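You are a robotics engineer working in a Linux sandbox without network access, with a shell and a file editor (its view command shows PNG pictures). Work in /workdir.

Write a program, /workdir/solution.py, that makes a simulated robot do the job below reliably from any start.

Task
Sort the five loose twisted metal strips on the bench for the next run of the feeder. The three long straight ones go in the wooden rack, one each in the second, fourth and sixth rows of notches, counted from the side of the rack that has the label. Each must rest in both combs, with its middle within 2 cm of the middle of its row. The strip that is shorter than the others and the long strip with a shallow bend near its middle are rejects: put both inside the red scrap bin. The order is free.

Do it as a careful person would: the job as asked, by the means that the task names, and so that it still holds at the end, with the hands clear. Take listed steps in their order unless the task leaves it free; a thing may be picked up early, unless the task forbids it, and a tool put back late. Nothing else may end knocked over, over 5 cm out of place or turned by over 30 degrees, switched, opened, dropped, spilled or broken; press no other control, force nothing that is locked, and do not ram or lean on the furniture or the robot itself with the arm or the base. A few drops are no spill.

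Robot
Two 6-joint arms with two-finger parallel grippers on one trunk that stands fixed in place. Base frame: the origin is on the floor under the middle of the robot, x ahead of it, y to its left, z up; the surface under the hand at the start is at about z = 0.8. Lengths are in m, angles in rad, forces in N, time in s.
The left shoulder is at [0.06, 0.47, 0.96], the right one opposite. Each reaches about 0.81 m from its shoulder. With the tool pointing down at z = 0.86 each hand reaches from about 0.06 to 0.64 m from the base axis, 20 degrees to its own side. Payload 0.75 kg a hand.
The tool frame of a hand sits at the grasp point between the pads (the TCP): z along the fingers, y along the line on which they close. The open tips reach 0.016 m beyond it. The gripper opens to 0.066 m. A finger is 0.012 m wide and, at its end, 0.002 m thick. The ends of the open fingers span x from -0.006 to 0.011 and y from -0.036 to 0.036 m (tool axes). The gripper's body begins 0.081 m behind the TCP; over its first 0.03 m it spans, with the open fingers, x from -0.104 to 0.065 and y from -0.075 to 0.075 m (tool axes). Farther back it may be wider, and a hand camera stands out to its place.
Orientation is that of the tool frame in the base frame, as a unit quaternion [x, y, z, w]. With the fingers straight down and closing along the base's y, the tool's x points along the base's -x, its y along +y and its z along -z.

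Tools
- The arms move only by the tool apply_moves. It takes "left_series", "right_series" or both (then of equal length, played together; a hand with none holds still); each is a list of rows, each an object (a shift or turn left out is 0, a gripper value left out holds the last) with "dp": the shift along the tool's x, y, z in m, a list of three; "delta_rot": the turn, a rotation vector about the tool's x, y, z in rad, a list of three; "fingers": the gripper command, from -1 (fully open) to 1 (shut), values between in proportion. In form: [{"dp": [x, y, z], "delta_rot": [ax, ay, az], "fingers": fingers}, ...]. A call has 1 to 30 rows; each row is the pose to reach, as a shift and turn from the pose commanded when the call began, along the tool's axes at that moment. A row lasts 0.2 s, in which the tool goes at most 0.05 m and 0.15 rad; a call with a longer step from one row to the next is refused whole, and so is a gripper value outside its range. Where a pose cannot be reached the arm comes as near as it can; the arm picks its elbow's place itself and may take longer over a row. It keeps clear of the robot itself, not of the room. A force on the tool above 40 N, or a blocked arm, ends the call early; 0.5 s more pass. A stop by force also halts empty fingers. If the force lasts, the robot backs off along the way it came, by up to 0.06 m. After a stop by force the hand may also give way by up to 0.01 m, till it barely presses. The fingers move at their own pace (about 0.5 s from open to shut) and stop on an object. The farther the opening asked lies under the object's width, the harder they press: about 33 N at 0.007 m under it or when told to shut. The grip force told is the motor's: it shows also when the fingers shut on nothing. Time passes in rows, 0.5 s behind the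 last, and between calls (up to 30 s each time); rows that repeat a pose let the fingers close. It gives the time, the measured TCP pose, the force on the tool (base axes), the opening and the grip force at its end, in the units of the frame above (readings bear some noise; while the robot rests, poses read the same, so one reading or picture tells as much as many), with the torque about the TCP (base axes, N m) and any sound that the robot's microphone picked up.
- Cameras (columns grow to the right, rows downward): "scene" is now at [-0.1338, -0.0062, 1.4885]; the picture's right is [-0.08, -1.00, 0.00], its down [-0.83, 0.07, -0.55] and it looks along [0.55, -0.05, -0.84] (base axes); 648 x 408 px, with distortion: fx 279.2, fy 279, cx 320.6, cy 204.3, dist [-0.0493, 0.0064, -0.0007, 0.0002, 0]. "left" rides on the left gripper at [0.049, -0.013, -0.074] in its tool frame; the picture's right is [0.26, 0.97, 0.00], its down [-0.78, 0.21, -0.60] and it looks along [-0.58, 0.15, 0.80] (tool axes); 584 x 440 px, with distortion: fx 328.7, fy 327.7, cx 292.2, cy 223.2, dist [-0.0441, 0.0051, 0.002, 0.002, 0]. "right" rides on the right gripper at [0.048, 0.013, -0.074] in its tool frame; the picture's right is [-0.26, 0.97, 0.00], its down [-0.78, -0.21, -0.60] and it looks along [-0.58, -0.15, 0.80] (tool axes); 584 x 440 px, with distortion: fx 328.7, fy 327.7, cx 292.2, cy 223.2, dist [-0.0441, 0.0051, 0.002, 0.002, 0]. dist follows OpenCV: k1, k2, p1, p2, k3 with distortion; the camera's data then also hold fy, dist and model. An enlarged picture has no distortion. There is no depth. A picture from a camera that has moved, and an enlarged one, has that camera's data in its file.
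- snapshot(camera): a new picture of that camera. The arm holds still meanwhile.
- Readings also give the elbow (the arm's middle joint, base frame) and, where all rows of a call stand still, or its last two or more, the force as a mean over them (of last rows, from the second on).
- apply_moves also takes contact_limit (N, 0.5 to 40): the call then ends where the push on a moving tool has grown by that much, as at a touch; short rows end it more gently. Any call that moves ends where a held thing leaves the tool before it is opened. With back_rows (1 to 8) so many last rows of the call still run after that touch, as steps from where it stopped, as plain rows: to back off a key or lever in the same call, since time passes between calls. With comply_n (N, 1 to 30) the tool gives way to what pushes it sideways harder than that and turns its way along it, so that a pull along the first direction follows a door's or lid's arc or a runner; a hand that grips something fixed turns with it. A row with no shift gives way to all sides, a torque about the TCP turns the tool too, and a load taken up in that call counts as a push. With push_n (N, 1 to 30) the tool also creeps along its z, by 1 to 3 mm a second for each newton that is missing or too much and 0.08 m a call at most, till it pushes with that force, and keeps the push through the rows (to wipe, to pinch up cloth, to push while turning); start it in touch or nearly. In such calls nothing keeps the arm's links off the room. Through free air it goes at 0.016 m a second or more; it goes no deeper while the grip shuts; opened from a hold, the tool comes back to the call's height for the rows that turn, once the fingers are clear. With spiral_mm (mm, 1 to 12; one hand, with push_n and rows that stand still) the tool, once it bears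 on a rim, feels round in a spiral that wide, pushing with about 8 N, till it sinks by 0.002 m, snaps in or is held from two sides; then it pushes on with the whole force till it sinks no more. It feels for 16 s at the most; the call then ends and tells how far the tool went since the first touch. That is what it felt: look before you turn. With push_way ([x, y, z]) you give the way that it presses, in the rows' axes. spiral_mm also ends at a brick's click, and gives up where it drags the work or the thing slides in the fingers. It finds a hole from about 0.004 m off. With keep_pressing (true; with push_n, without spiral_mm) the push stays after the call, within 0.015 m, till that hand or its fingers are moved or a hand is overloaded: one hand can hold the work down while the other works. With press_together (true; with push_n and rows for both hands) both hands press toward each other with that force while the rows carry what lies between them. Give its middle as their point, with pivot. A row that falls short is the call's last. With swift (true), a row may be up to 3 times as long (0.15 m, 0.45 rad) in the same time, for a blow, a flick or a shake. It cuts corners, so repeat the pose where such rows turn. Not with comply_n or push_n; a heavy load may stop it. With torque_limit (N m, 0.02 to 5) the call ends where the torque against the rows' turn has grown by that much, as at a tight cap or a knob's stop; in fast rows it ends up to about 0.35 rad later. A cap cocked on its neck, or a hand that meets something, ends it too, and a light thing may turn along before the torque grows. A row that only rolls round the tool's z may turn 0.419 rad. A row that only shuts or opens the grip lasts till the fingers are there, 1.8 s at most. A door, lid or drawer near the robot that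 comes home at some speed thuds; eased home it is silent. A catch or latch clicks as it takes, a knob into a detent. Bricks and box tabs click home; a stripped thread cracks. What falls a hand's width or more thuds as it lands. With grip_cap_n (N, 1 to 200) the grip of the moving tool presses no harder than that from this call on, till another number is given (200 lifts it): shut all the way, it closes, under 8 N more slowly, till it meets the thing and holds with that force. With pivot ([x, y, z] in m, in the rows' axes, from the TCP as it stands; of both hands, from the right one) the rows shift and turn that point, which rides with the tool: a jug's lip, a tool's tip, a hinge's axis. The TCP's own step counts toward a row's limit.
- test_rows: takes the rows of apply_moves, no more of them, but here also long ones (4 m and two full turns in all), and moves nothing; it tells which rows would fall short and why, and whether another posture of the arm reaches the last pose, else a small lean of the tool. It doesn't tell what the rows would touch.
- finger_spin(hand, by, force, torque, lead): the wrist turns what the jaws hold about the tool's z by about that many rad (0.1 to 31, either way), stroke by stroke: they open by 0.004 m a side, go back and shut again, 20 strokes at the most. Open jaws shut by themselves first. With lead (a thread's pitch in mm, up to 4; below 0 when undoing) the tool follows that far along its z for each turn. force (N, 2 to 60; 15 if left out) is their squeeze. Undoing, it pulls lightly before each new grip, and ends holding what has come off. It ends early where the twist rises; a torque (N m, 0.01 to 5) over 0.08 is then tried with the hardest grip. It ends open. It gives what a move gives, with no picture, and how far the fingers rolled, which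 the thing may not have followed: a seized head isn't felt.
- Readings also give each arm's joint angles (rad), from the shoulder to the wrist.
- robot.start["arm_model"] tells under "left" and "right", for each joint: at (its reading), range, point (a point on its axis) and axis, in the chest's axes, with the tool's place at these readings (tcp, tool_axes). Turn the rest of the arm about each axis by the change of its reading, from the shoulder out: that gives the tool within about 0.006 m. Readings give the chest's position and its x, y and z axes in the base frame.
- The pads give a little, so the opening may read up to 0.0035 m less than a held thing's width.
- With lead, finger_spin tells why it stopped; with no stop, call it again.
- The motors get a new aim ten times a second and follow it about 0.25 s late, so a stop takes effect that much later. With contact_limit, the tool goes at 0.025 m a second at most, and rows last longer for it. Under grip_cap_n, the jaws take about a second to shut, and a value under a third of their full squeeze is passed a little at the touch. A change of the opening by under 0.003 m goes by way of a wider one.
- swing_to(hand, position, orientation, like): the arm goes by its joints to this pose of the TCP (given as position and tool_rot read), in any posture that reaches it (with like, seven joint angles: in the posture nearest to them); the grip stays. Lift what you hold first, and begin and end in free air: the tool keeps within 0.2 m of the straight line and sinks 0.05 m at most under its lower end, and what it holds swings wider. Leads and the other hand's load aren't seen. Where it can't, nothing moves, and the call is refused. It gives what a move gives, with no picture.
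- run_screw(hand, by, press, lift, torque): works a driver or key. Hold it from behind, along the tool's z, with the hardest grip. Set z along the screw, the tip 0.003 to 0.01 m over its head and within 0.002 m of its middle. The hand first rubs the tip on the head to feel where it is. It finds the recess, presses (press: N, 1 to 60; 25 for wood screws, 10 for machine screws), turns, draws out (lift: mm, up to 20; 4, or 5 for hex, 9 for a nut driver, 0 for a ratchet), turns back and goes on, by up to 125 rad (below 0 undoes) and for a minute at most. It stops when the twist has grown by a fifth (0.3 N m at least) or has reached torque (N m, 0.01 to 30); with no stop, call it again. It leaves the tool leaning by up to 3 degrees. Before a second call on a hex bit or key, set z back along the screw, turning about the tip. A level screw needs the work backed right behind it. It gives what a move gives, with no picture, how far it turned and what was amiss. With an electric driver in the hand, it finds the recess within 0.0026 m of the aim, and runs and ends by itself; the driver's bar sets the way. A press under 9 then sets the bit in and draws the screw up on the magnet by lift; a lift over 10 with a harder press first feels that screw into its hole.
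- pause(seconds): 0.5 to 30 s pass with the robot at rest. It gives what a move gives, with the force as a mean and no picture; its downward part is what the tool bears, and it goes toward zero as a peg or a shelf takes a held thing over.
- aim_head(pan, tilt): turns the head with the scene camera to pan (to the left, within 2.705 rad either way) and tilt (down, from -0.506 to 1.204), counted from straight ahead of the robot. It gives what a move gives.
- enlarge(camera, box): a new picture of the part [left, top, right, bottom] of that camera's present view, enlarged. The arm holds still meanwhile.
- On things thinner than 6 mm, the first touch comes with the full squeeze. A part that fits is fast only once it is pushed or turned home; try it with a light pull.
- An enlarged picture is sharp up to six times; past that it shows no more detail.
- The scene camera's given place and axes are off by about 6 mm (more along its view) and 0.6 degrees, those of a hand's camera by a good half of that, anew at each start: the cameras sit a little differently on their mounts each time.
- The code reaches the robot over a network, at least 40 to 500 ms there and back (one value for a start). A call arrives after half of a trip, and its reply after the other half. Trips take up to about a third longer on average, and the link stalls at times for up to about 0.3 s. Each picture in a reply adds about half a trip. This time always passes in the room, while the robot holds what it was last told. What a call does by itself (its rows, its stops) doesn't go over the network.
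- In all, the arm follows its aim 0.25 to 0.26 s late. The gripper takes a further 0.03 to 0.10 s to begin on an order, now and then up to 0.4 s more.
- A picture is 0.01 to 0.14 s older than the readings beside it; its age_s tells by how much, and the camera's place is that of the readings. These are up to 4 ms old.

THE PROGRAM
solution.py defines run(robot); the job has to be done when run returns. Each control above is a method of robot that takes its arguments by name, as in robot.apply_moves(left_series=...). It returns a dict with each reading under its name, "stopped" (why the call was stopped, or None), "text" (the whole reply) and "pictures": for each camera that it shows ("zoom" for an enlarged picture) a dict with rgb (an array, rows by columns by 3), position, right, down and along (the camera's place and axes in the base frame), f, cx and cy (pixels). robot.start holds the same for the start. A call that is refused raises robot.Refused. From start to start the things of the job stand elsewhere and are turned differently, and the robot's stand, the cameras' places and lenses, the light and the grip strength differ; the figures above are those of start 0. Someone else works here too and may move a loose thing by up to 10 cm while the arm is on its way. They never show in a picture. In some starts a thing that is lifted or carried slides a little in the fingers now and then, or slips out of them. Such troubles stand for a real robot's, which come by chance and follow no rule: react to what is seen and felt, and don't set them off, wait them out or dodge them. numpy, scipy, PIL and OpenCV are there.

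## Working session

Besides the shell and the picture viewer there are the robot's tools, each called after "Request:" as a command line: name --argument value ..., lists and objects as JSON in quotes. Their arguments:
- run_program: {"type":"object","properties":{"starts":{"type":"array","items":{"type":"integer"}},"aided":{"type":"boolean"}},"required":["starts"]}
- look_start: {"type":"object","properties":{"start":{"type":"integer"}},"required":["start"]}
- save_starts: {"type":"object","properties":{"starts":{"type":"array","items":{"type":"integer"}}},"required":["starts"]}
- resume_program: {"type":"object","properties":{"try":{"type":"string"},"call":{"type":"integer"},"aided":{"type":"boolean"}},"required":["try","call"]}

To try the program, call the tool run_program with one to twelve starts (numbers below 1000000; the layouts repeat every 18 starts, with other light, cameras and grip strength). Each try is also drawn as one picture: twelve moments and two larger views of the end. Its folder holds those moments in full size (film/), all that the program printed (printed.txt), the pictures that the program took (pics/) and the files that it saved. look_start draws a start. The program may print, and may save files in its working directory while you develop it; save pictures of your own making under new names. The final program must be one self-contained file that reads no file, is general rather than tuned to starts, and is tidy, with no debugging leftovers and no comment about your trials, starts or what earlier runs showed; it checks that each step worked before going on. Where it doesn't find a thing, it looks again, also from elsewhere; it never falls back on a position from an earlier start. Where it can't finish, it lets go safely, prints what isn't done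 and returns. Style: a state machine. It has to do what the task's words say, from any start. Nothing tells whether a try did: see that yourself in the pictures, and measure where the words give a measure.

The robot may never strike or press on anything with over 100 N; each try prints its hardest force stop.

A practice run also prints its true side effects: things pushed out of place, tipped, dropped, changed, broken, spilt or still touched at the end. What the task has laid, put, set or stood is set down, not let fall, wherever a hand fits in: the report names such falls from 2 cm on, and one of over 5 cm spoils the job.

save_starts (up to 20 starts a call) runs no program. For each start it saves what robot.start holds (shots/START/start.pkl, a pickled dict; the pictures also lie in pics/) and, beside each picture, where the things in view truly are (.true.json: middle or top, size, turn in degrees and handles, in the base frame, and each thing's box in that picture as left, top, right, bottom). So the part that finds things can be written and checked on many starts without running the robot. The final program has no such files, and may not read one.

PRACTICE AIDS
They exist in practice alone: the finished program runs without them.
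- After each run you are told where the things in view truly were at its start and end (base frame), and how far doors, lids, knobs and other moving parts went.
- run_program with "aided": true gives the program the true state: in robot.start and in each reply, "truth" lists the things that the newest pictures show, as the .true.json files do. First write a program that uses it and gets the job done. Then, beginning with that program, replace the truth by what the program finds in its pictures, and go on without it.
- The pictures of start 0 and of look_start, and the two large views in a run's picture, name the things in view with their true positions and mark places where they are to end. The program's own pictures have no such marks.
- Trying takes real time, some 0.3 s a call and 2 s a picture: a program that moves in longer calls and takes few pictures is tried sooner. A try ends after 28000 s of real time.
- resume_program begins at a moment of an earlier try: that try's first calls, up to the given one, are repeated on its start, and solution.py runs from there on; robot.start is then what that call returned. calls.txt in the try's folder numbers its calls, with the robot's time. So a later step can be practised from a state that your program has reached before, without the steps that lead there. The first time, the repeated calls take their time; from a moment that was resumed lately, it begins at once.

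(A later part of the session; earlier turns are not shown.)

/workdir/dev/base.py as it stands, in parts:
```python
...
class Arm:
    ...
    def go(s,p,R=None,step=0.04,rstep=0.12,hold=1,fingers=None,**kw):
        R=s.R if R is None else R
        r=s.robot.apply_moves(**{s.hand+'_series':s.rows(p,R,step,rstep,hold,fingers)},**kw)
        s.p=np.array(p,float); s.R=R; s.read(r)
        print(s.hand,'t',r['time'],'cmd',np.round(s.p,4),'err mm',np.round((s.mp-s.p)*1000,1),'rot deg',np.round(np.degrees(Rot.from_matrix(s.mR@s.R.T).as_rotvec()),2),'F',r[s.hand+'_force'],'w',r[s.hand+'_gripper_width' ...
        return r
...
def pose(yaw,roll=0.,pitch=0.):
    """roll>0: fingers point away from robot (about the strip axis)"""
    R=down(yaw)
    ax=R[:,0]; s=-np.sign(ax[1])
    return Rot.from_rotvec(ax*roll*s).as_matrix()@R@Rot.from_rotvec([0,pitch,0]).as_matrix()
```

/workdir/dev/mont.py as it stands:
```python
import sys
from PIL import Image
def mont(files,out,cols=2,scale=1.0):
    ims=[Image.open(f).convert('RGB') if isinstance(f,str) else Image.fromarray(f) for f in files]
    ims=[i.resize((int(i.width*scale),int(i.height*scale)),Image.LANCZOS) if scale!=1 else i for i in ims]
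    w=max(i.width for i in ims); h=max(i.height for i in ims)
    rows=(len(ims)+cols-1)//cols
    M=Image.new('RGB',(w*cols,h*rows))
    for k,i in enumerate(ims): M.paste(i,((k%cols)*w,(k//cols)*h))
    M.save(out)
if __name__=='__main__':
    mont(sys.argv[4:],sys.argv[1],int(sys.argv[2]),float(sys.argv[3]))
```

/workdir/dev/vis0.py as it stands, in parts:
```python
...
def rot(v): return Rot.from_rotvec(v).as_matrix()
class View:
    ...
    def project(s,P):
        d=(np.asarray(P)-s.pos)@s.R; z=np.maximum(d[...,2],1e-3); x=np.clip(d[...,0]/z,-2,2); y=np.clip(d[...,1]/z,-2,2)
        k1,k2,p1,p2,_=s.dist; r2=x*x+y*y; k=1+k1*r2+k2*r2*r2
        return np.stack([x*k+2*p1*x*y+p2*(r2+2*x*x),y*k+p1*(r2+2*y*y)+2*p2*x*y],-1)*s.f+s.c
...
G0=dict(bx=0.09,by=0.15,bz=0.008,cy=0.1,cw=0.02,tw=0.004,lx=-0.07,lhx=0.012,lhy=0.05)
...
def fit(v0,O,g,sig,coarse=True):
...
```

View /workdir/pics/a.png

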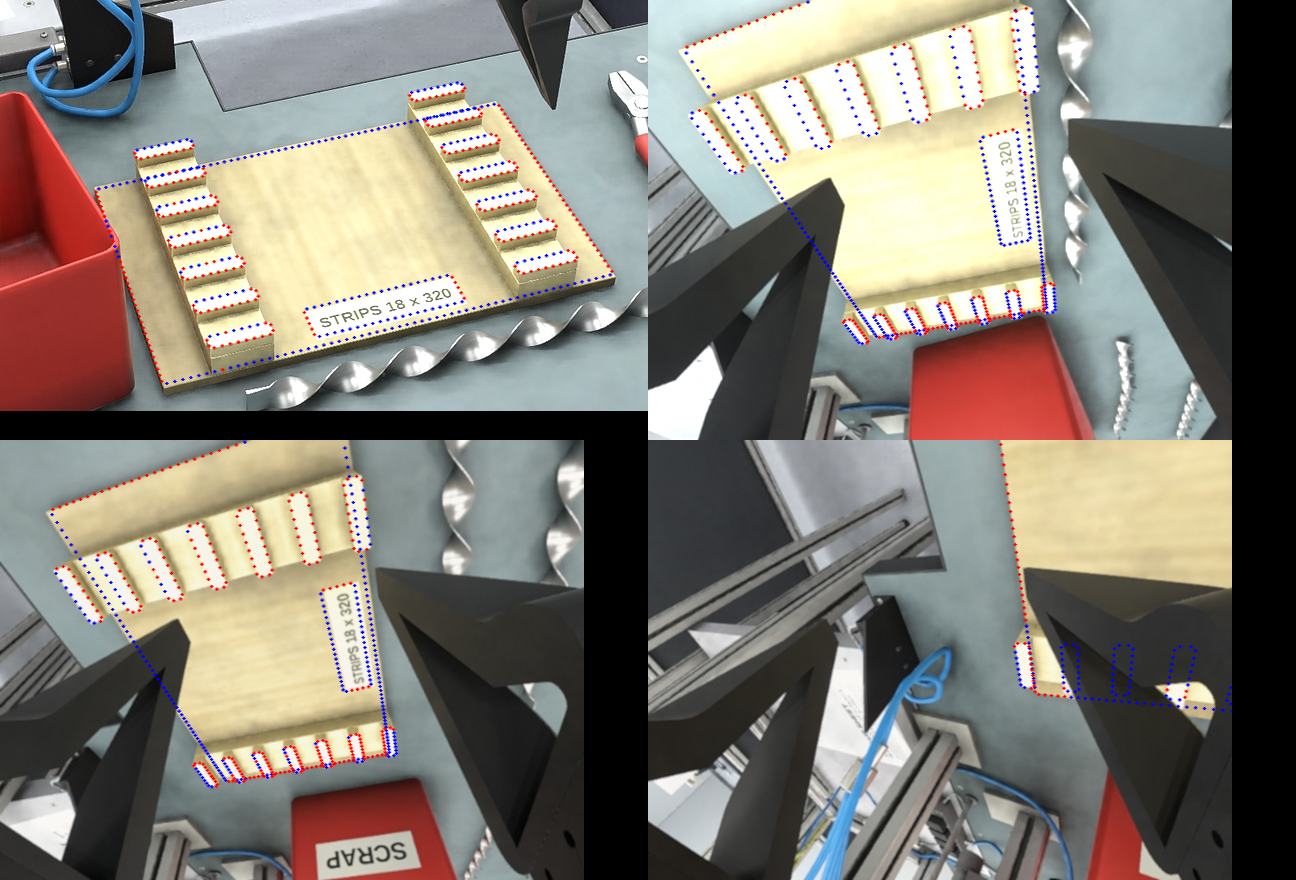

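```bash
cd /workdir; sed -i 's/^G0=.*/G0=dict(bx=0.095,by=0.15,bz=0.008,cy=0.1,cw=0.02,tw=0.005,lx=-0.075,lhx=0.0125,lhy=0.05)/' dev/vis0.py; cat >> dev/base.py <<'EOF'
class Kin:
    def __init__(s,start,hand):
        m=start['arm_model'][hand]; s.idx=[i for i,a in enumerate(m['axis']) if np.linalg.norm(a)>.5]
        C=np.array(start['chest position']); s.q0=np.array(m['at'])[s.idx]; s.pt=np.array(m['point'])[s.idx]+C
        s.ax=np.array(m['axis'])[s.idx]; s.ax/=np.linalg.norm(s.ax,axis=1)[:,None]; s.lim=np.array(m['range'])[s.idx]
        s.p0=np.array(m['tcp'])+C; u,_,v=np.linalg.svd(np.array(m['tool_axes']).T); s.R0=u@v
    def fk(s,q,full=False):
        R=np.eye(3); t=np.zeros(3); A=[];P=[]
        for E,a,p in zip(Rot.from_rotvec(s.ax*(q-s.q0)[:,None]).as_matrix(),s.ax,s.pt):
            A.append(R@a); P.append(R@p+t); t=t+R@(p-E@p); R=R@E
        p=R@s.p0+t
        if full: return p,R@s.R0,np.array(A),np.array(P)
        return p,R@s.R0
    def ik(s,p,R,q):
        q=q.copy()
        for _ in range(60):
            a,B,A,P=s.fk(q,True); e=np.r_[p-a,0.2*Rot.from_matrix(R@B.T).as_rotvec()]
            if np.linalg.norm(e)<1e-5: return q
            J=np.vstack([np.cross(A,a-P).T,0.2*A.T]); d=J.T@np.linalg.solve(J@J.T+1e-5*np.eye(6),e)
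            q=np.clip(q+d*min(1,0.3/abs(d).max()),s.lim[:,0],s.lim[:,1])
        return None
EOF
cat > dev/ex3.py <<'EOF'
def run(robot):
    import builtins,io,contextlib
    log=[]
    R=Arm(robot,'right',robot.start); K=Kin(robot.start,'right')
    T={t['name']:t for t in robot.start['truth']}
    g=np.array(T['fourth rack groove']['top'])-[0.015,0,0]
    rng=np.random.default_rng(1); n=0; q=K.q0
    f=open('moves.txt','w')
    with contextlib.redirect_stdout(f):
      while n<30:
        yaw=-np.pi/2+rng.uniform(-0.9,0.5); Q=pose(yaw,rng.uniform(-0.2,0.7),rng.uniform(-0.3,0.3))
        ray=Q@np.array([-0.40,-0.12,0.9]); cam=g+[0,rng.uniform(-0.03,0.03),0]-ray*rng.uniform(0.2,0.38)
        p=cam-Q@[0.048,0.013,-0.074]
        qq=K.ik(p,Q,q)
        if qq is None or qq[2]<0.7 or p[2]<0.93 or p[1]>-0.25 or p[0]>0.62 or qq[4]<0.5: continue
        q=qq; n+=1
        for rep in range(2 if n%5==0 else 1):
            if rep:
                dq=rng.choice([-1,1],6)*0.06; a,B=K.fk(q+dq*[.5,0,0,1,1,1]-[0,.05,0,0,0,0]); R.go(a,B,hold=1)
            R.go(p,Q,hold=2,step=0.03)
            r=robot.snapshot(camera='right'); log.append((n,{**R.r,**r},q))
    pickle.dump((robot.start,log,g),open('log.pkl','wb'))
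EOF
cat dev/base.py dev/ex3.py > solution.py
```

```text
(no output)
```

Request:
run_program --starts '[0,7]' --aided true

```text
start 0: the program ran to its end; ended at 83 s after 78 calls; force stops 0; side effects: none; picture: runs/004_start0/film.png
truly, at the start (base frame, m): twisted metal strip middle [0.44, -0.373, 0.809], turned -90.0 degrees; sixth rack groove top [0.64, -0.33, 0.824], turned -90.0 degrees; twisted metal strip middle [0.334, -0.383, 0.809], turned -90.0 degrees; fourth rack groove top [0.58, -0.33, 0.824], turned -90.0 degrees; twisted metal strip middle [0.218, -0.349, 0.809], turned -90.0 degrees; second rack groove top [0.52, -0.33, 0.824], turned -90.0 degrees; short twisted strip middle [0.244, 0.092, 0.809], turned 84.0 degrees; red scrap bin middle [0.532, 0.068, 0.862], turned -170.0 degrees; bent twisted strip middle [0.364, 0.035, 0.809], turned -95.0 degrees; second tube brush tuft middle [0.471, 0.352, 0.814], slid to -0.0 (shut 0.0, open 0.002); first tube brush tuft middle [0.479, 0.352, 0.814], slid to -0.0 (shut 0.0, open 0.002); third tube brush tuft middle [0.471, 0.352, 0.806], slid to -0.0 (shut 0.0, open 0.002); brass push rod middle [0.524, 0.5, 0.81], turned -89.0 degrees; red emergency stop middle [0.628, 0.408, 0.892], slid to 0.0 (shut 0.0, open 0.008); black lift switch middle [0.628, 0.475, 0.876], turned to 0.0 degrees (shut 0.0, open 60.0); wooden strip rack middle [0.565, -0.33, 0.816], turned -90.0 degrees
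truly, at the end (base frame, m): twisted metal strip middle [0.44, -0.373, 0.809], turned -90.0 degrees; sixth rack groove top [0.64, -0.33, 0.824], turned -90.0 degrees; twisted metal strip middle [0.334, -0.383, 0.809], turned -90.0 degrees; fourth rack groove top [0.58, -0.33, 0.824], turned -90.0 degrees; twisted metal strip middle [0.218, -0.349, 0.809], turned -90.0 degrees; second rack groove top [0.52, -0.33, 0.824], turned -90.0 degrees; short twisted strip middle [0.244, 0.092, 0.809], turned 84.0 degrees; red scrap bin middle [0.532, 0.068, 0.862], turned -170.0 degrees; bent twisted strip middle [0.364, 0.035, 0.809], turned -95.0 degrees; wooden strip rack middle [0.565, -0.33, 0.816], turned -90.0 degrees; pliers middle [0.571, -0.583, 0.808], turned 0.0 degrees; second tube brush tuft middle [0.471, 0.352, 0.814], slid to -0.0 (shut 0.0, open 0.002); first tube brush tuft middle [0.479, 0.352, 0.814], slid to -0.0 (shut 0.0, open 0.002); third tube brush tuft middle [0.471, 0.352, 0.806], slid to -0.0 (shut 0.0, open 0.002); brass push rod middle [0.524, 0.5, 0.81], turned -89.0 degrees; red emergency stop middle [0.628, 0.408, 0.892], slid to 0.0 (shut 0.0, open 0.008)
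truly, parts that move: second tube brush tuft slides from 0 (shut) to 2 (open) mm: -0 at the start, -0 to -0 on the way, -0 at the end; first tube brush tuft slides from 0 (shut) to 2 (open) mm: -0 at the start, -0 to -0 on the way, -0 at the end; third tube brush tuft slides from 0 (shut) to 2 (open) mm: -0 at the start, -0 to -0 on the way, -0 at the end; red emergency stop slides from 0 (shut) to 8 (open) mm: 0 at the start, 0 to 0 on the way, 0 at the end; black lift switch turns from 0 (shut) to 60 (open) degrees: 0 at the start, 0 to 0 on the way, 0 at the end; black pusher bar slides from 0 (shut) to 68 (open) mm: 0 at the start, 0 to 0 on the way, 0 at the end

start 7: the program ran to its end; ended at 84 s after 78 calls; force stops 0; side effects: none; picture: runs/004_start7/film.png
truly, at the start (base frame, m): twisted metal strip middle [0.449, -0.336, 0.809], turned -90.0 degrees; sixth rack groove top [0.69, -0.28, 0.824], turned -90.0 degrees; twisted metal strip middle [0.373, -0.327, 0.809], turned -90.0 degrees; fourth rack groove top [0.63, -0.28, 0.824], turned -90.0 degrees; twisted metal strip middle [0.278, -0.298, 0.809], turned -90.0 degrees; second rack groove top [0.57, -0.28, 0.824], turned -90.0 degrees; short twisted strip middle [0.313, 0.136, 0.809], turned 67.0 degrees; red scrap bin middle [0.57, 0.12, 0.862], turned 0.0 degrees; bent twisted strip middle [0.428, 0.144, 0.809], turned 86.0 degrees; second tube brush tuft middle [0.521, 0.402, 0.814], slid to -0.0 (shut 0.0, open 0.002); first tube brush tuft middle [0.529, 0.402, 0.814], slid to -0.0 (shut 0.0, open 0.002); third tube brush tuft middle [0.521, 0.402, 0.806], slid to -0.0 (shut 0.0, open 0.002)
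truly, at the end (base frame, m): twisted metal strip middle [0.449, -0.336, 0.809], turned -90.0 degrees; sixth rack groove top [0.69, -0.28, 0.824], turned -90.0 degrees; twisted metal strip middle [0.373, -0.327, 0.809], turned -90.0 degrees; fourth rack groove top [0.63, -0.28, 0.824], turned -90.0 degrees; twisted metal strip middle [0.278, -0.298, 0.809], turned -90.0 degrees; second rack groove top [0.57, -0.28, 0.824], turned -90.0 degrees; short twisted strip middle [0.313, 0.136, 0.809], turned 67.0 degrees; red scrap bin middle [0.57, 0.12, 0.862], turned 0.0 degrees; bent twisted strip middle [0.428, 0.144, 0.809], turned 86.0 degrees; wooden strip rack middle [0.615, -0.28, 0.816], turned -90.0 degrees; pliers middle [0.621, -0.533, 0.808], turned 0.0 degrees; second tube brush tuft middle [0.521, 0.402, 0.814], slid to -0.0 (shut 0.0, open 0.002); first tube brush tuft middle [0.529, 0.402, 0.814], slid to -0.0 (shut 0.0, open 0.002); third tube brush tuft middle [0.521, 0.402, 0.806], slid to -0.0 (shut 0.0, open 0.002)
truly, parts that move: second tube brush tuft slides from 0 (shut) to 2 (open) mm: -0 at the start, -0 to -0 on the way, -0 at the end; first tube brush tuft slides from 0 (shut) to 2 (open) mm: -0 at the start, -0 to -0 on the way, -0 at the end; third tube brush tuft slides from 0 (shut) to 2 (open) mm: -0 at the start, -0 to -0 on the way, -0 at the end
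```

```bash
cd /workdir; cat > dev/g5.py <<'EOF'
import sys; sys.path.insert(0,'dev')
from vis0 import *
from base import Kin
import pickle
sig=np.r_[[0.015]*3,[0.06]*3]
for s in (0,7):
    start,log,g=pickle.load(open(f'runs/004_start{s}/log.pkl','rb')); O=np.r_[g[:2],0.8]
    D=[]
    for n,r,q in log:
        v=View(r['pictures']['right']); x,d=fit(v,O,G0,sig)
        D.append(dict(n=n,x=x,cov=d['cov'],W=d['W'].sum(),pos=v.pos,R=v.R,q=np.array(r['right_joint angles'])[[0,1,3,4,5,6]],qc=q,p=np.array(r['right_position']),Q=Rot.from_quat(r['right_tool_rot']).as_matrix()))
    start.pop('pictures'); pickle.dump((start,D),open(f'dev/cal{s}.pkl','wb'))
EOF
time python3 dev/g5.py; cat > dev/g6.py <<'EOF'
import sys; sys.path.insert(0,'dev')
from vis0 import *
from base import Kin
import pickle
from scipy.optimize import least_squares
np.set_printoptions(linewidth=200,suppress=True)
for s in (0,7):
    start,D=pickle.load(open(f'dev/cal{s}.pkl','rb')); K=Kin(start,'right')
    D=[d for d in D if d['W']>120]
    def tau(q):
        p,R,A,P=K.fk(q,True)
        ms=[(0.8,(P[1]+P[2])/2,1),(0.9,(P[2]+P[4])/2,2),(0.6,p+R@[-0.01,0,-0.12],5)]
        return np.array([sum(np.cross(c-P[j],[0,0,-9.81*m])@A[j] for m,c,l in ms if l>=j) for j in range(6)])
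    for d in D: d['tau']=tau(d['q']); d['fk']=K.fk(d['q'])
    print('fk vs read',np.round(np.std([d['fk'][0]-d['p'] for d in D],0)*1000,2),np.round(np.degrees(np.std([Rot.from_matrix(d['fk'][1]@d['Q'].T).as_rotvec() for d in D],0)),2))
    def res(z,show=False):
        out=[]
        for d in D:
            p,R=K.fk(d['q']+z[:6]+z[12:18]*d['tau']+z[24:30]*np.tanh((d['qc']-d['q'])/0.002)); p0,R0=d['fk']
            cp=p+R@(R0.T@(d['pos']-p0)+z[6:9])+z[18:21]; cR=R@rot(z[9:12])@R0.T@d['R']
            e=np.r_[d['pos']+d['x'][:3]-cp,Rot.from_matrix(rot(d['x'][3:])@d['R']@cR.T).as_rotvec()]
            out.append(e if show else np.linalg.solve(np.linalg.cholesky(d['cov']+np.diag([1e-3**2]*3+[2e-3**2]*3)),e))
        return np.array(out) if show else np.r_[np.concatenate(out),z/pri]
    for name,fl,bl,base in(('offs',1e-6,1e-6,1e-6),('offs+flex',.05,1e-6,1e-6),('+lash',.05,.02,1e-6),('+base',.05,.02,.02)):
        pri=np.r_[[.05]*6,[.006]*3,[.007]*3,[fl]*6,[base]*6,[bl]*6]
        z=least_squares(res,np.zeros(30),x_scale=pri,loss='soft_l1').x; E=res(z,True)
        print(s,name,len(D),'rms',np.round(1.48*np.median(abs(E[:,:3]),0)*1000,1),np.round(np.degrees(1.48*np.median(abs(E[:,3:]),0)),2),'off',np.round(np.degrees(z[:6]),2),'mount',np.round(z[6:9]*1000,1),np.round(np.degrees(z[9:12]),2),'\n   flex',np.round(np.degrees(z[12:18]),2),'base',np.round(z[18:21]*1000,1),'lash',np.round(np.degrees(z[24:]),2))
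    if s==7:
      for d,e in zip(D,E): print(d['n'],round(d['W']),np.round(d['x'][:3]*1000,1),np.round(np.degrees(d['x'][3:]),1),np.round(e[:3]*1000,1),np.round(np.degrees(e[3:]),1),np.round(np.degrees(d['qc']-d['q']),1))
EOF
python3 dev/g6.py
```

```text
fk vs read [0.16 0.27 0.32] [0.07 0.07 0.07]
0 offs 36 rms [0.7 1.5 2.3] [0.13 0.09 0.08] off [-1.56  0.5  -0.5   3.77  2.36 -1.93] mount [ 2.5 -1.3 -5.6] [-0.41  0.04 -0.04] 
   flex [ 0. -0.  0. -0.  0. -0.] base [ 0. -0.  0.] lash [-0. -0.  0. -0. -0.  0.]
0 offs+flex 36 rms [1.1 1.4 1.3] [0.19 0.14 0.07] off [-1.58  1.17  0.08  3.69  2.34 -2.05] mount [ 2.4 -1.  -6. ] [-0.49  0.01 -0.04] 
   flex [-0.   -0.12 -0.19 -0.49 -1.05 -8.62] base [ 0. -0.  0.] lash [-0. -0.  0.  0. -0.  0.]
0 +lash 36 rms [1.  1.5 1.3] [0.19 0.14 0.07] off [-1.57  1.17 -0.1   3.7   2.34 -2.05] mount [ 2.4 -1.  -6. ] [-0.49  0.02 -0.04] 
   flex [ 0.   -0.12 -0.13 -0.51 -1.1  -8.21] base [ 0. -0.  0.] lash [-0.02  0.01  0.03  0.01  0.01  0.  ]
0 +base 36 rms [0.4 0.3 0.5] [0.04 0.08 0.05] off [-1.03 -0.07  0.33  3.85  2.21 -1.51] mount [ 1.3  4.4 -5.2] [-0.23  0.12 -0.04] 
   flex [ 0.    0.    0.    0.39  0.15 -3.62] base [ 9.1 -5.5  2. ] lash [-0.01 -0.02  0.    0.01  0.02  0.  ]
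fk vs read [0.23 0.28 0.38] [0.05 0.07 0.06]
7 offs 36 rms [0.7 0.6 0.6] [0.08 0.09 0.07] off [ 1.19  0.37 -0.48 -3.3   0.3   0.11] mount [-5.5 -2.   3.1] [-0.15  0.03 -0.  ] 
   flex [ 0. -0. -0.  0.  0.  0.] base [0. 0. 0.] lash [ 0.  0.  0.  0.  0. -0.]
7 offs+flex 36 rms [0.7 0.7 0.5] [0.08 0.09 0.05] off [ 1.22  0.54 -0.09 -3.3   0.34  0.16] mount [-5.3 -2.1  3.2] [-0.11  0.01  0.  ] 
   flex [-0.   -0.03 -0.14  0.3   0.22  1.85] base [0. 0. 0.] lash [ 0.  0. -0. -0.  0. -0.]
7 +lash 36 rms [0.7 0.8 0.6] [0.08 0.09 0.05] off [ 1.21  0.53 -0.02 -3.32  0.35  0.17] mount [-5.3 -2.1  3.3] [-0.11  0.01  0.  ] 
   flex [ 0.   -0.03 -0.16  0.32  0.26  1.39] base [0. 0. 0.] lash [ 0.02  0.   -0.   -0.02  0.01 -0.03]
7 +base 36 rms [0.4 0.7 0.6] [0.1  0.09 0.05] off [ 0.9  -0.06  0.23 -3.32  0.25 -0.13] mount [-3.9 -1.8  4. ] [-0.08 -0.13 -0.  ] 
   flex [-0.    0.01 -0.07  0.71  0.34 -0.46] base [1.6 4.4 0.8] lash [ 0.02 -0.   -0.01  0.   -0.01 -0.01]
1 191 [ 3.4  9.8 -0.8] [-3.2 -0.5  1.7] [-0.5  0.1 -0.4] [ 0.  -0.1 -0. ] [ 0.1  0.2 -0.1 -0.5 -0.2 -0.1]
2 290 [ 3.2  9.2 -0. ] [-3.5  0.4  1.3] [-0.5  0.7  0.7] [-0.2 -0.1  0. ] [ 0.4 -1.8 -0.6 -0.6  0.1  0.7]
3 202 [7.7 9.6 4. ] [-3.2 -0.5  1.9] [0.7 1.2 1.9] [-0.2  0.3 -0.1] [ 0.2 -1.   0.2 -0.9 -0.   0.6]
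4 314 [5.4 7.6 0.6] [-3.1 -0.9  0.8] [ 0.1  0.3 -0.1] [-0.1 -0.  -0. ] [ 0.4  0.4 -0.5 -0.5  0.5  0.4]
5 233 [8.5 6.3 1.5] [-2.5 -1.6  2.3] [-0.2  0.  -0.8] [ 0.  -0.1 -0. ] [ 0.4  0.2  0.5 -1.   0.2  0.6]
5 182 [8.6 5.7 2.1] [-2.4 -1.6  2.3] [-0.2 -0.6 -0.4] [ 0.  -0.1  0.1] [ 0.2  0.3  0.4  0.  -0.1  0.2]
6 260 [ 6.1  5.  -2.3] [-3.2 -0.7  0.8] [ 0.3  0.3 -0.1] [-0.1  0.  -0. ] [ 0.1  0.   0.3 -0.3 -0.4 -0.1]
7 299 [7.2 5.7 1. ] [-2.6 -1.6  1.4] [-0.1 -0.8 -0.7] [ 0.1 -0.1  0. ] [ 0.4 -1.8  0.7 -0.8 -0.5  0.3]
8 138 [ 6.3 10.4  1.1] [-2.9 -0.4  2.4] [ 0.4 -0.1  0.2] [ 0.   0.1 -0.1] [-0.1  0.5  0.1 -0.1 -0.2 -0.4]
9 220 [ 3.9 10.3 -0.5] [-3.1  0.3  2.4] [ 0.4 -0.4  0.4] [ 0.1  0.1 -0. ] [ 0.   0.5 -1.2 -1.   0.6  0.5]
10 271 [ 3.9  8.5 -0.1] [-3.2 -0.7  0.9] [-0.4  0.2 -0.3] [-0. -0.  0.] [ 0.2  0.7 -0.9 -0.7  0.6  0.1]
10 221 [4.8 8.8 0.7] [-3.2 -0.6  0.9] [0.5 0.7 0.5] [-0.1  0.1  0.1] [-0.1  0.4 -0.4 -0.3 -0.5  0.1]
11 270 [ 5.5  6.  -2.4] [-3.2 -0.6  1.3] [-0.2  0.3 -0.1] [-0.  -0.  -0.1] [ 0.2 -0.2  0.9 -0.5 -0.6  0.6]
12 197 [8.1 6.8 6.5] [-2.3 -1.3  2.2] [-0.1 -2.4  3.2] [0.1 0.4 0.1] [ 0.2 -1.3  0.4 -0.7 -0.   0.2]
13 254 [ 4.3  8.5 -0.7] [-3.4  0.2  0.8] [0.2 0.5 0.9] [-0.1  0.1  0. ] [ 0.1  0.3 -0.5 -0.5  0.3 -0. ]
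14 269 [8.2 5.3 1.7] [-2.6 -1.6  1.5] [ 0.1 -0.4 -0.3] [ 0.  -0.   0.1] [ 0.3 -1.  -0.1 -0.6  0.4  0.5]
15 234 [ 6.7  5.1 -1.2] [-3.  -0.9  1.6] [ 0.3 -0.6 -0.2] [0.1 0.  0. ] [ 0.2  0.5 -0.4 -0.4  0.4  0.2]
15 235 [ 6.5  5.4 -1.3] [-3.  -0.9  1.6] [ 0.1 -0.2 -0.4] [ 0. -0.  0.] [-0.   0.2  0.2 -0.7 -0.7  0. ]
16 157 [ 5.8  5.9 -0.8] [-2.9 -0.4  1.3] [ 1.4 -2.3  0.2] [0.3 0.3 0.2] [-0.1  0.2 -0.2 -0.4 -0.  -0.2]
17 202 [ 2.3 11.2 -1.9] [-3.1  0.1  2.3] [ 0.1 -0.6 -0.5] [ 0.1  0.  -0. ] [ 0.2 -1.7  0.  -1.  -0.3  0.6]
18 284 [5.9 6.8 0.9] [-3.4  0.2  1.7] [0.4 0.6 1.3] [-0.1  0.1 -0.1] [ 0.4 -1.8  0.4 -1.  -0.2  1. ]
19 310 [8.  5.1 1.6] [-2.7 -1.5  1.6] [-0.1 -0.6 -0.3] [ 0. -0.  0.] [ 0.4  0.6 -0.4 -0.8  0.2  0.6]
20 237 [7.6 8.9 2.9] [-3.  -0.9  1.8] [0.5 0.7 0.7] [-0.1  0.1 -0. ] [ 0.2 -0.2  0.2 -0.6 -0.1  0.1]
20 270 [7.2 8.6 2.4] [-3.  -1.   1.8] [0.2 0.3 0.1] [-0.  0.  0.] [ 0.3  0.6  0.  -0.5  0.6  0.4]
21 201 [ 4.   9.4 -1.5] [-3.3 -0.1  0.7] [0.3 0.5 0.4] [-0.   0.1  0. ] [ 0.2 -0.4  0.8 -0.5 -0.6  0.2]
22 248 [4.9 8.7 1. ] [-3.  -1.   1.5] [-0.1 -0.6 -0.2] [0. 0. 0.] [ 0.3 -1.8  0.2 -0.7 -0.   0.3]
23 325 [8.  6.5 2.2] [-3.  -1.2  1.8] [-0.4  0.9 -0. ] [-0.1 -0.  -0. ] [ 0.3 -1.2  0.4 -0.7 -0.2  0.5]
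24 333 [7.1 4.8 0.7] [-2.7 -1.6  1.1] [-0.2 -0.2 -0.4] [ 0. -0. -0.] [ 0.2  0.6 -0.3 -0.5  0.3  0.3]
25 237 [ 6.8  5.9 -0.6] [-2.9 -1.1  1.9] [-0.3  0.  -0.6] [ 0.  -0.1 -0.1] [ 0.2  0.6  0.3 -0.4 -0.2  0.2]
25 221 [ 6.6  5.9 -0.6] [-2.9 -1.1  1.9] [-0.5 -0.1 -0.7] [ 0.  -0.1 -0. ] [ 0.3  0.4  0.3 -0.6 -0.1  0.7]
26 281 [ 6.5  4.8 -0.5] [-2.8 -1.5  1. ] [-0.1 -0.4 -0.4] [ 0.1 -0.   0. ] [ 0.6 -1.6 -0.4 -0.8  0.3  0.4]
27 230 [ 6.2  5.  -1.7] [-3.  -0.9  1.9] [-0.3 -0.5 -0.6] [ 0.1 -0.1 -0. ] [ 0.1  0.4  0.5 -0.6 -0.5  0.3]
28 248 [ 6.   6.3 -1.2] [-3.3 -0.3  1.6] [0.4 0.3 0.5] [-0.1  0.1 -0. ] [ 0.2 -1.8 -0.1 -0.5 -0.2  0.1]
29 292 [ 3.8  8.6 -2.3] [-3.3  0.1  0.9] [-0.2  0.1  0.3] [-0.  -0.1  0. ] [ 0.1 -0.1  0.4 -0.5 -0.4 -0.2]
30 290 [7.1 8.4 2.9] [-3.1 -0.7  2.1] [-0.6  0.7  0.7] [-0.1 -0.  -0.1] [ 0.4 -1.3  0.6 -1.3 -0.4  1. ]
30 302 [7.3 8.2 3.1] [-3.1 -0.8  2.1] [-0.4  0.6  0.7] [-0.1 -0.  -0. ] [ 0.1  0.8  0.2 -0.6 -0.2  0.2]
real	1m40.226s
user	1m37.255s
sys	0m2.126s
```

```bash
cd /workdir; cat > dev/g7.py <<'EOF'
import sys; sys.path.insert(0,'dev')
from vis0 import *
from base import Kin
import pickle
from mont import mont
np.set_printoptions(linewidth=200,suppress=True)
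for s in (0,7):
    start,D=pickle.load(open(f'dev/cal{s}.pkl','rb')); K=Kin(start,'right')
    L=np.degrees([d['qc']-d['q'] for d in D]); dq=np.degrees(np.diff([d['q'] for d in D],axis=0)); L=L[1:]
    for j in range(6):
        u=L[dq[:,j]>3,j]; w=L[dq[:,j]<-3,j]; print(s,j,'up',np.round(np.percentile(u,[15,50,85]),2),'dn',np.round(np.percentile(w,[15,50,85]),2))
    print(sorted([(round(np.hypot(*(K.fk(d['q'],True)[3][4][:2]-[.06,-.47])).item(),2),round(l[1].item(),1)) for d,l,x in zip(D[1:],L,dq) if x[1]<-3]))
print(K.pt,K.ax,np.degrees(K.q0))
def ortho(v,x0,x1,y0,y1,z,res):
    X,Y=np.meshgrid(np.arange(x1,x0,-res),np.arange(y1,y0,-res),indexing='ij')
    q=v.project(np.stack([X,Y,np.full_like(X,z)],-1)).astype(np.float32)
    return cv2.remap(v.rgb,q[...,0],q[...,1],cv2.INTER_CUBIC).clip(0,255).astype(np.uint8)
log=pickle.load(open('runs/002_start0/log.pkl','rb'))
pics=[p for r in log for p in r['pictures'].values()]
v=View(pics[1])
o=[ortho(v,x-0.04,x+0.03,y-0.2,y+0.2,0.809,0.0004) for x,y in((0.44,-0.373),(0.218,-0.349),(0.364,0.035),(0.244,0.092))]
for im in o:
    for k in range(0,1000,50): im[:8 if k%250 else 16,k]=(255,0,0)
mont(o,'pics/a.png',1)
EOF
python3 dev/g7.py
```

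```text
0 0 up [-0.01  0.08  0.21] dn [-0.2  -0.15 -0.02]
0 1 up [0.17 0.33 0.47] dn [-1.74 -1.26 -0.67]
0 2 up [0.4  0.51 0.8 ] dn [-0.72 -0.39 -0.22]
0 3 up [-0.19  0.04  0.13] dn [-0.36 -0.13  0.1 ]
0 4 up [-0.03  0.07  0.27] dn [-0.6  -0.43 -0.21]
0 5 up [-0.1   0.27  0.54] dn [-0.3  -0.2  -0.03]
[(0.18, -1.2), (0.25, -1.2), (0.29, -1.1), (0.3, -1.5), (0.32, -1.4), (0.35, -1.4), (0.38, -1.7), (0.4, -1.0), (0.41, -0.1), (0.42, -1.9), (0.44, -2.1), (0.44, 0.5)]
7 0 up [0.19 0.32 0.39] dn [0.01 0.16 0.2 ]
7 1 up [-0.11  0.45  0.56] dn [-1.82 -1.48 -1.07]
7 2 up [0.09 0.37 0.5 ] dn [-0.66 -0.34  0.29]
7 3 up [-0.62 -0.47 -0.36] dn [-0.99 -0.76 -0.67]
7 4 up [-0.38  0.15  0.47] dn [-0.47 -0.18  0.  ]
7 5 up [0.3  0.54 0.71] dn [-0.13  0.19  0.46]
[(0.29, -1.3), (0.3, -1.2), (0.31, -1.0), (0.35, -1.3), (0.36, -1.8), (0.36, -1.0), (0.4, -1.8), (0.43, -1.8), (0.44, -1.8), (0.44, -1.7)]
[[ 0.06   -0.4701  0.9119]
 [ 0.06   -0.4701  0.9599]
 [ 0.1016 -0.4221  1.2591]
 [ 0.226  -0.2785  1.3215]
 [ 0.2883 -0.2067  1.3528]
 [ 0.2875 -0.2072  1.248 ]] [[ 0.          0.          1.        ]
 [-0.75570888  0.6549077   0.        ]
 [-0.75570888  0.6549077   0.        ]
 [ 0.62218614  0.71788401  0.31229305]
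 [-0.7561264   0.65442285  0.00190007]
 [-0.00669977 -0.00489983 -0.99996555]] [ 49.08987797   0.75974204  71.0398911    0.1100079  108.65972697  49.06982445]
```

View /workdir/pics/a.png

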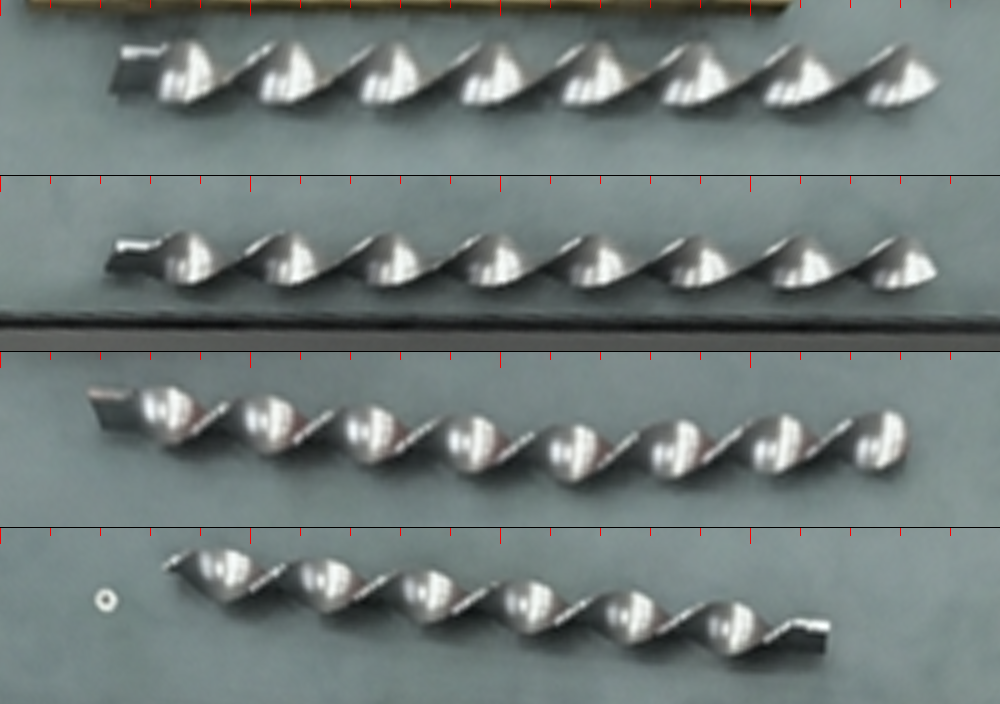

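```bash
cd /workdir; cat > dev/g8.py <<'EOF'
import sys; sys.path.insert(0,'dev')
from vis0 import *
import pickle
from mont import mont
np.set_printoptions(linewidth=200,suppress=True,precision=3)
out=[]
for s in (0,1,2,4,8,9,14,16,17):
    d=pickle.load(open(f'shots/{s}/start.pkl','rb')); im=d['pictures']['right']['rgb'][:220,100:530].astype(np.float32)
    L=np.log(cv2.GaussianBlur(im,(0,0),0.8)+8); a=L[...,0]-L[...,1]; b=L[...,2]-L[...,1]
    H,xa,xb=np.histogram2d(a.ravel(),b.ravel(),60,[[-.4,-0.03],[-.3,.3]]); i,j=np.unravel_index(cv2.GaussianBlur(H,(0,0),1).argmax(),H.shape)
    print(s,round(xa[i],3),round(xb[j],3),np.median(im[(abs(a-xa[i])<.02)&(abs(b-xb[j])<.02)],0))
    a-=xa[i]; b-=xb[j]
    v=np.dstack([a*700+60,b*0+(a-np.abs(b-0.0))*700+60,-b*500+60]).clip(0,255).astype(np.uint8)
    out.append(np.vstack([im.astype(np.uint8),v]))
mont(out,'pics/a.png',3)
EOF
python3 dev/g8.py
```

```text
0 -0.086 -0.02 [125. 137. 135.]
1 -0.11 0.0 [190. 213. 215.]
2 -0.055 -0.02 [155. 164. 162.]
4 -0.116 -0.01 [119. 135. 134.]
8 -0.122 0.08 [148. 168. 183.]
9 -0.073 0.01 [180. 194. 198.]
14 -0.153 0.05 [139. 163. 173.]
16 -0.079 -0.03 [158. 171. 167.]
17 -0.061 0.03 [137. 147. 152.]
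```

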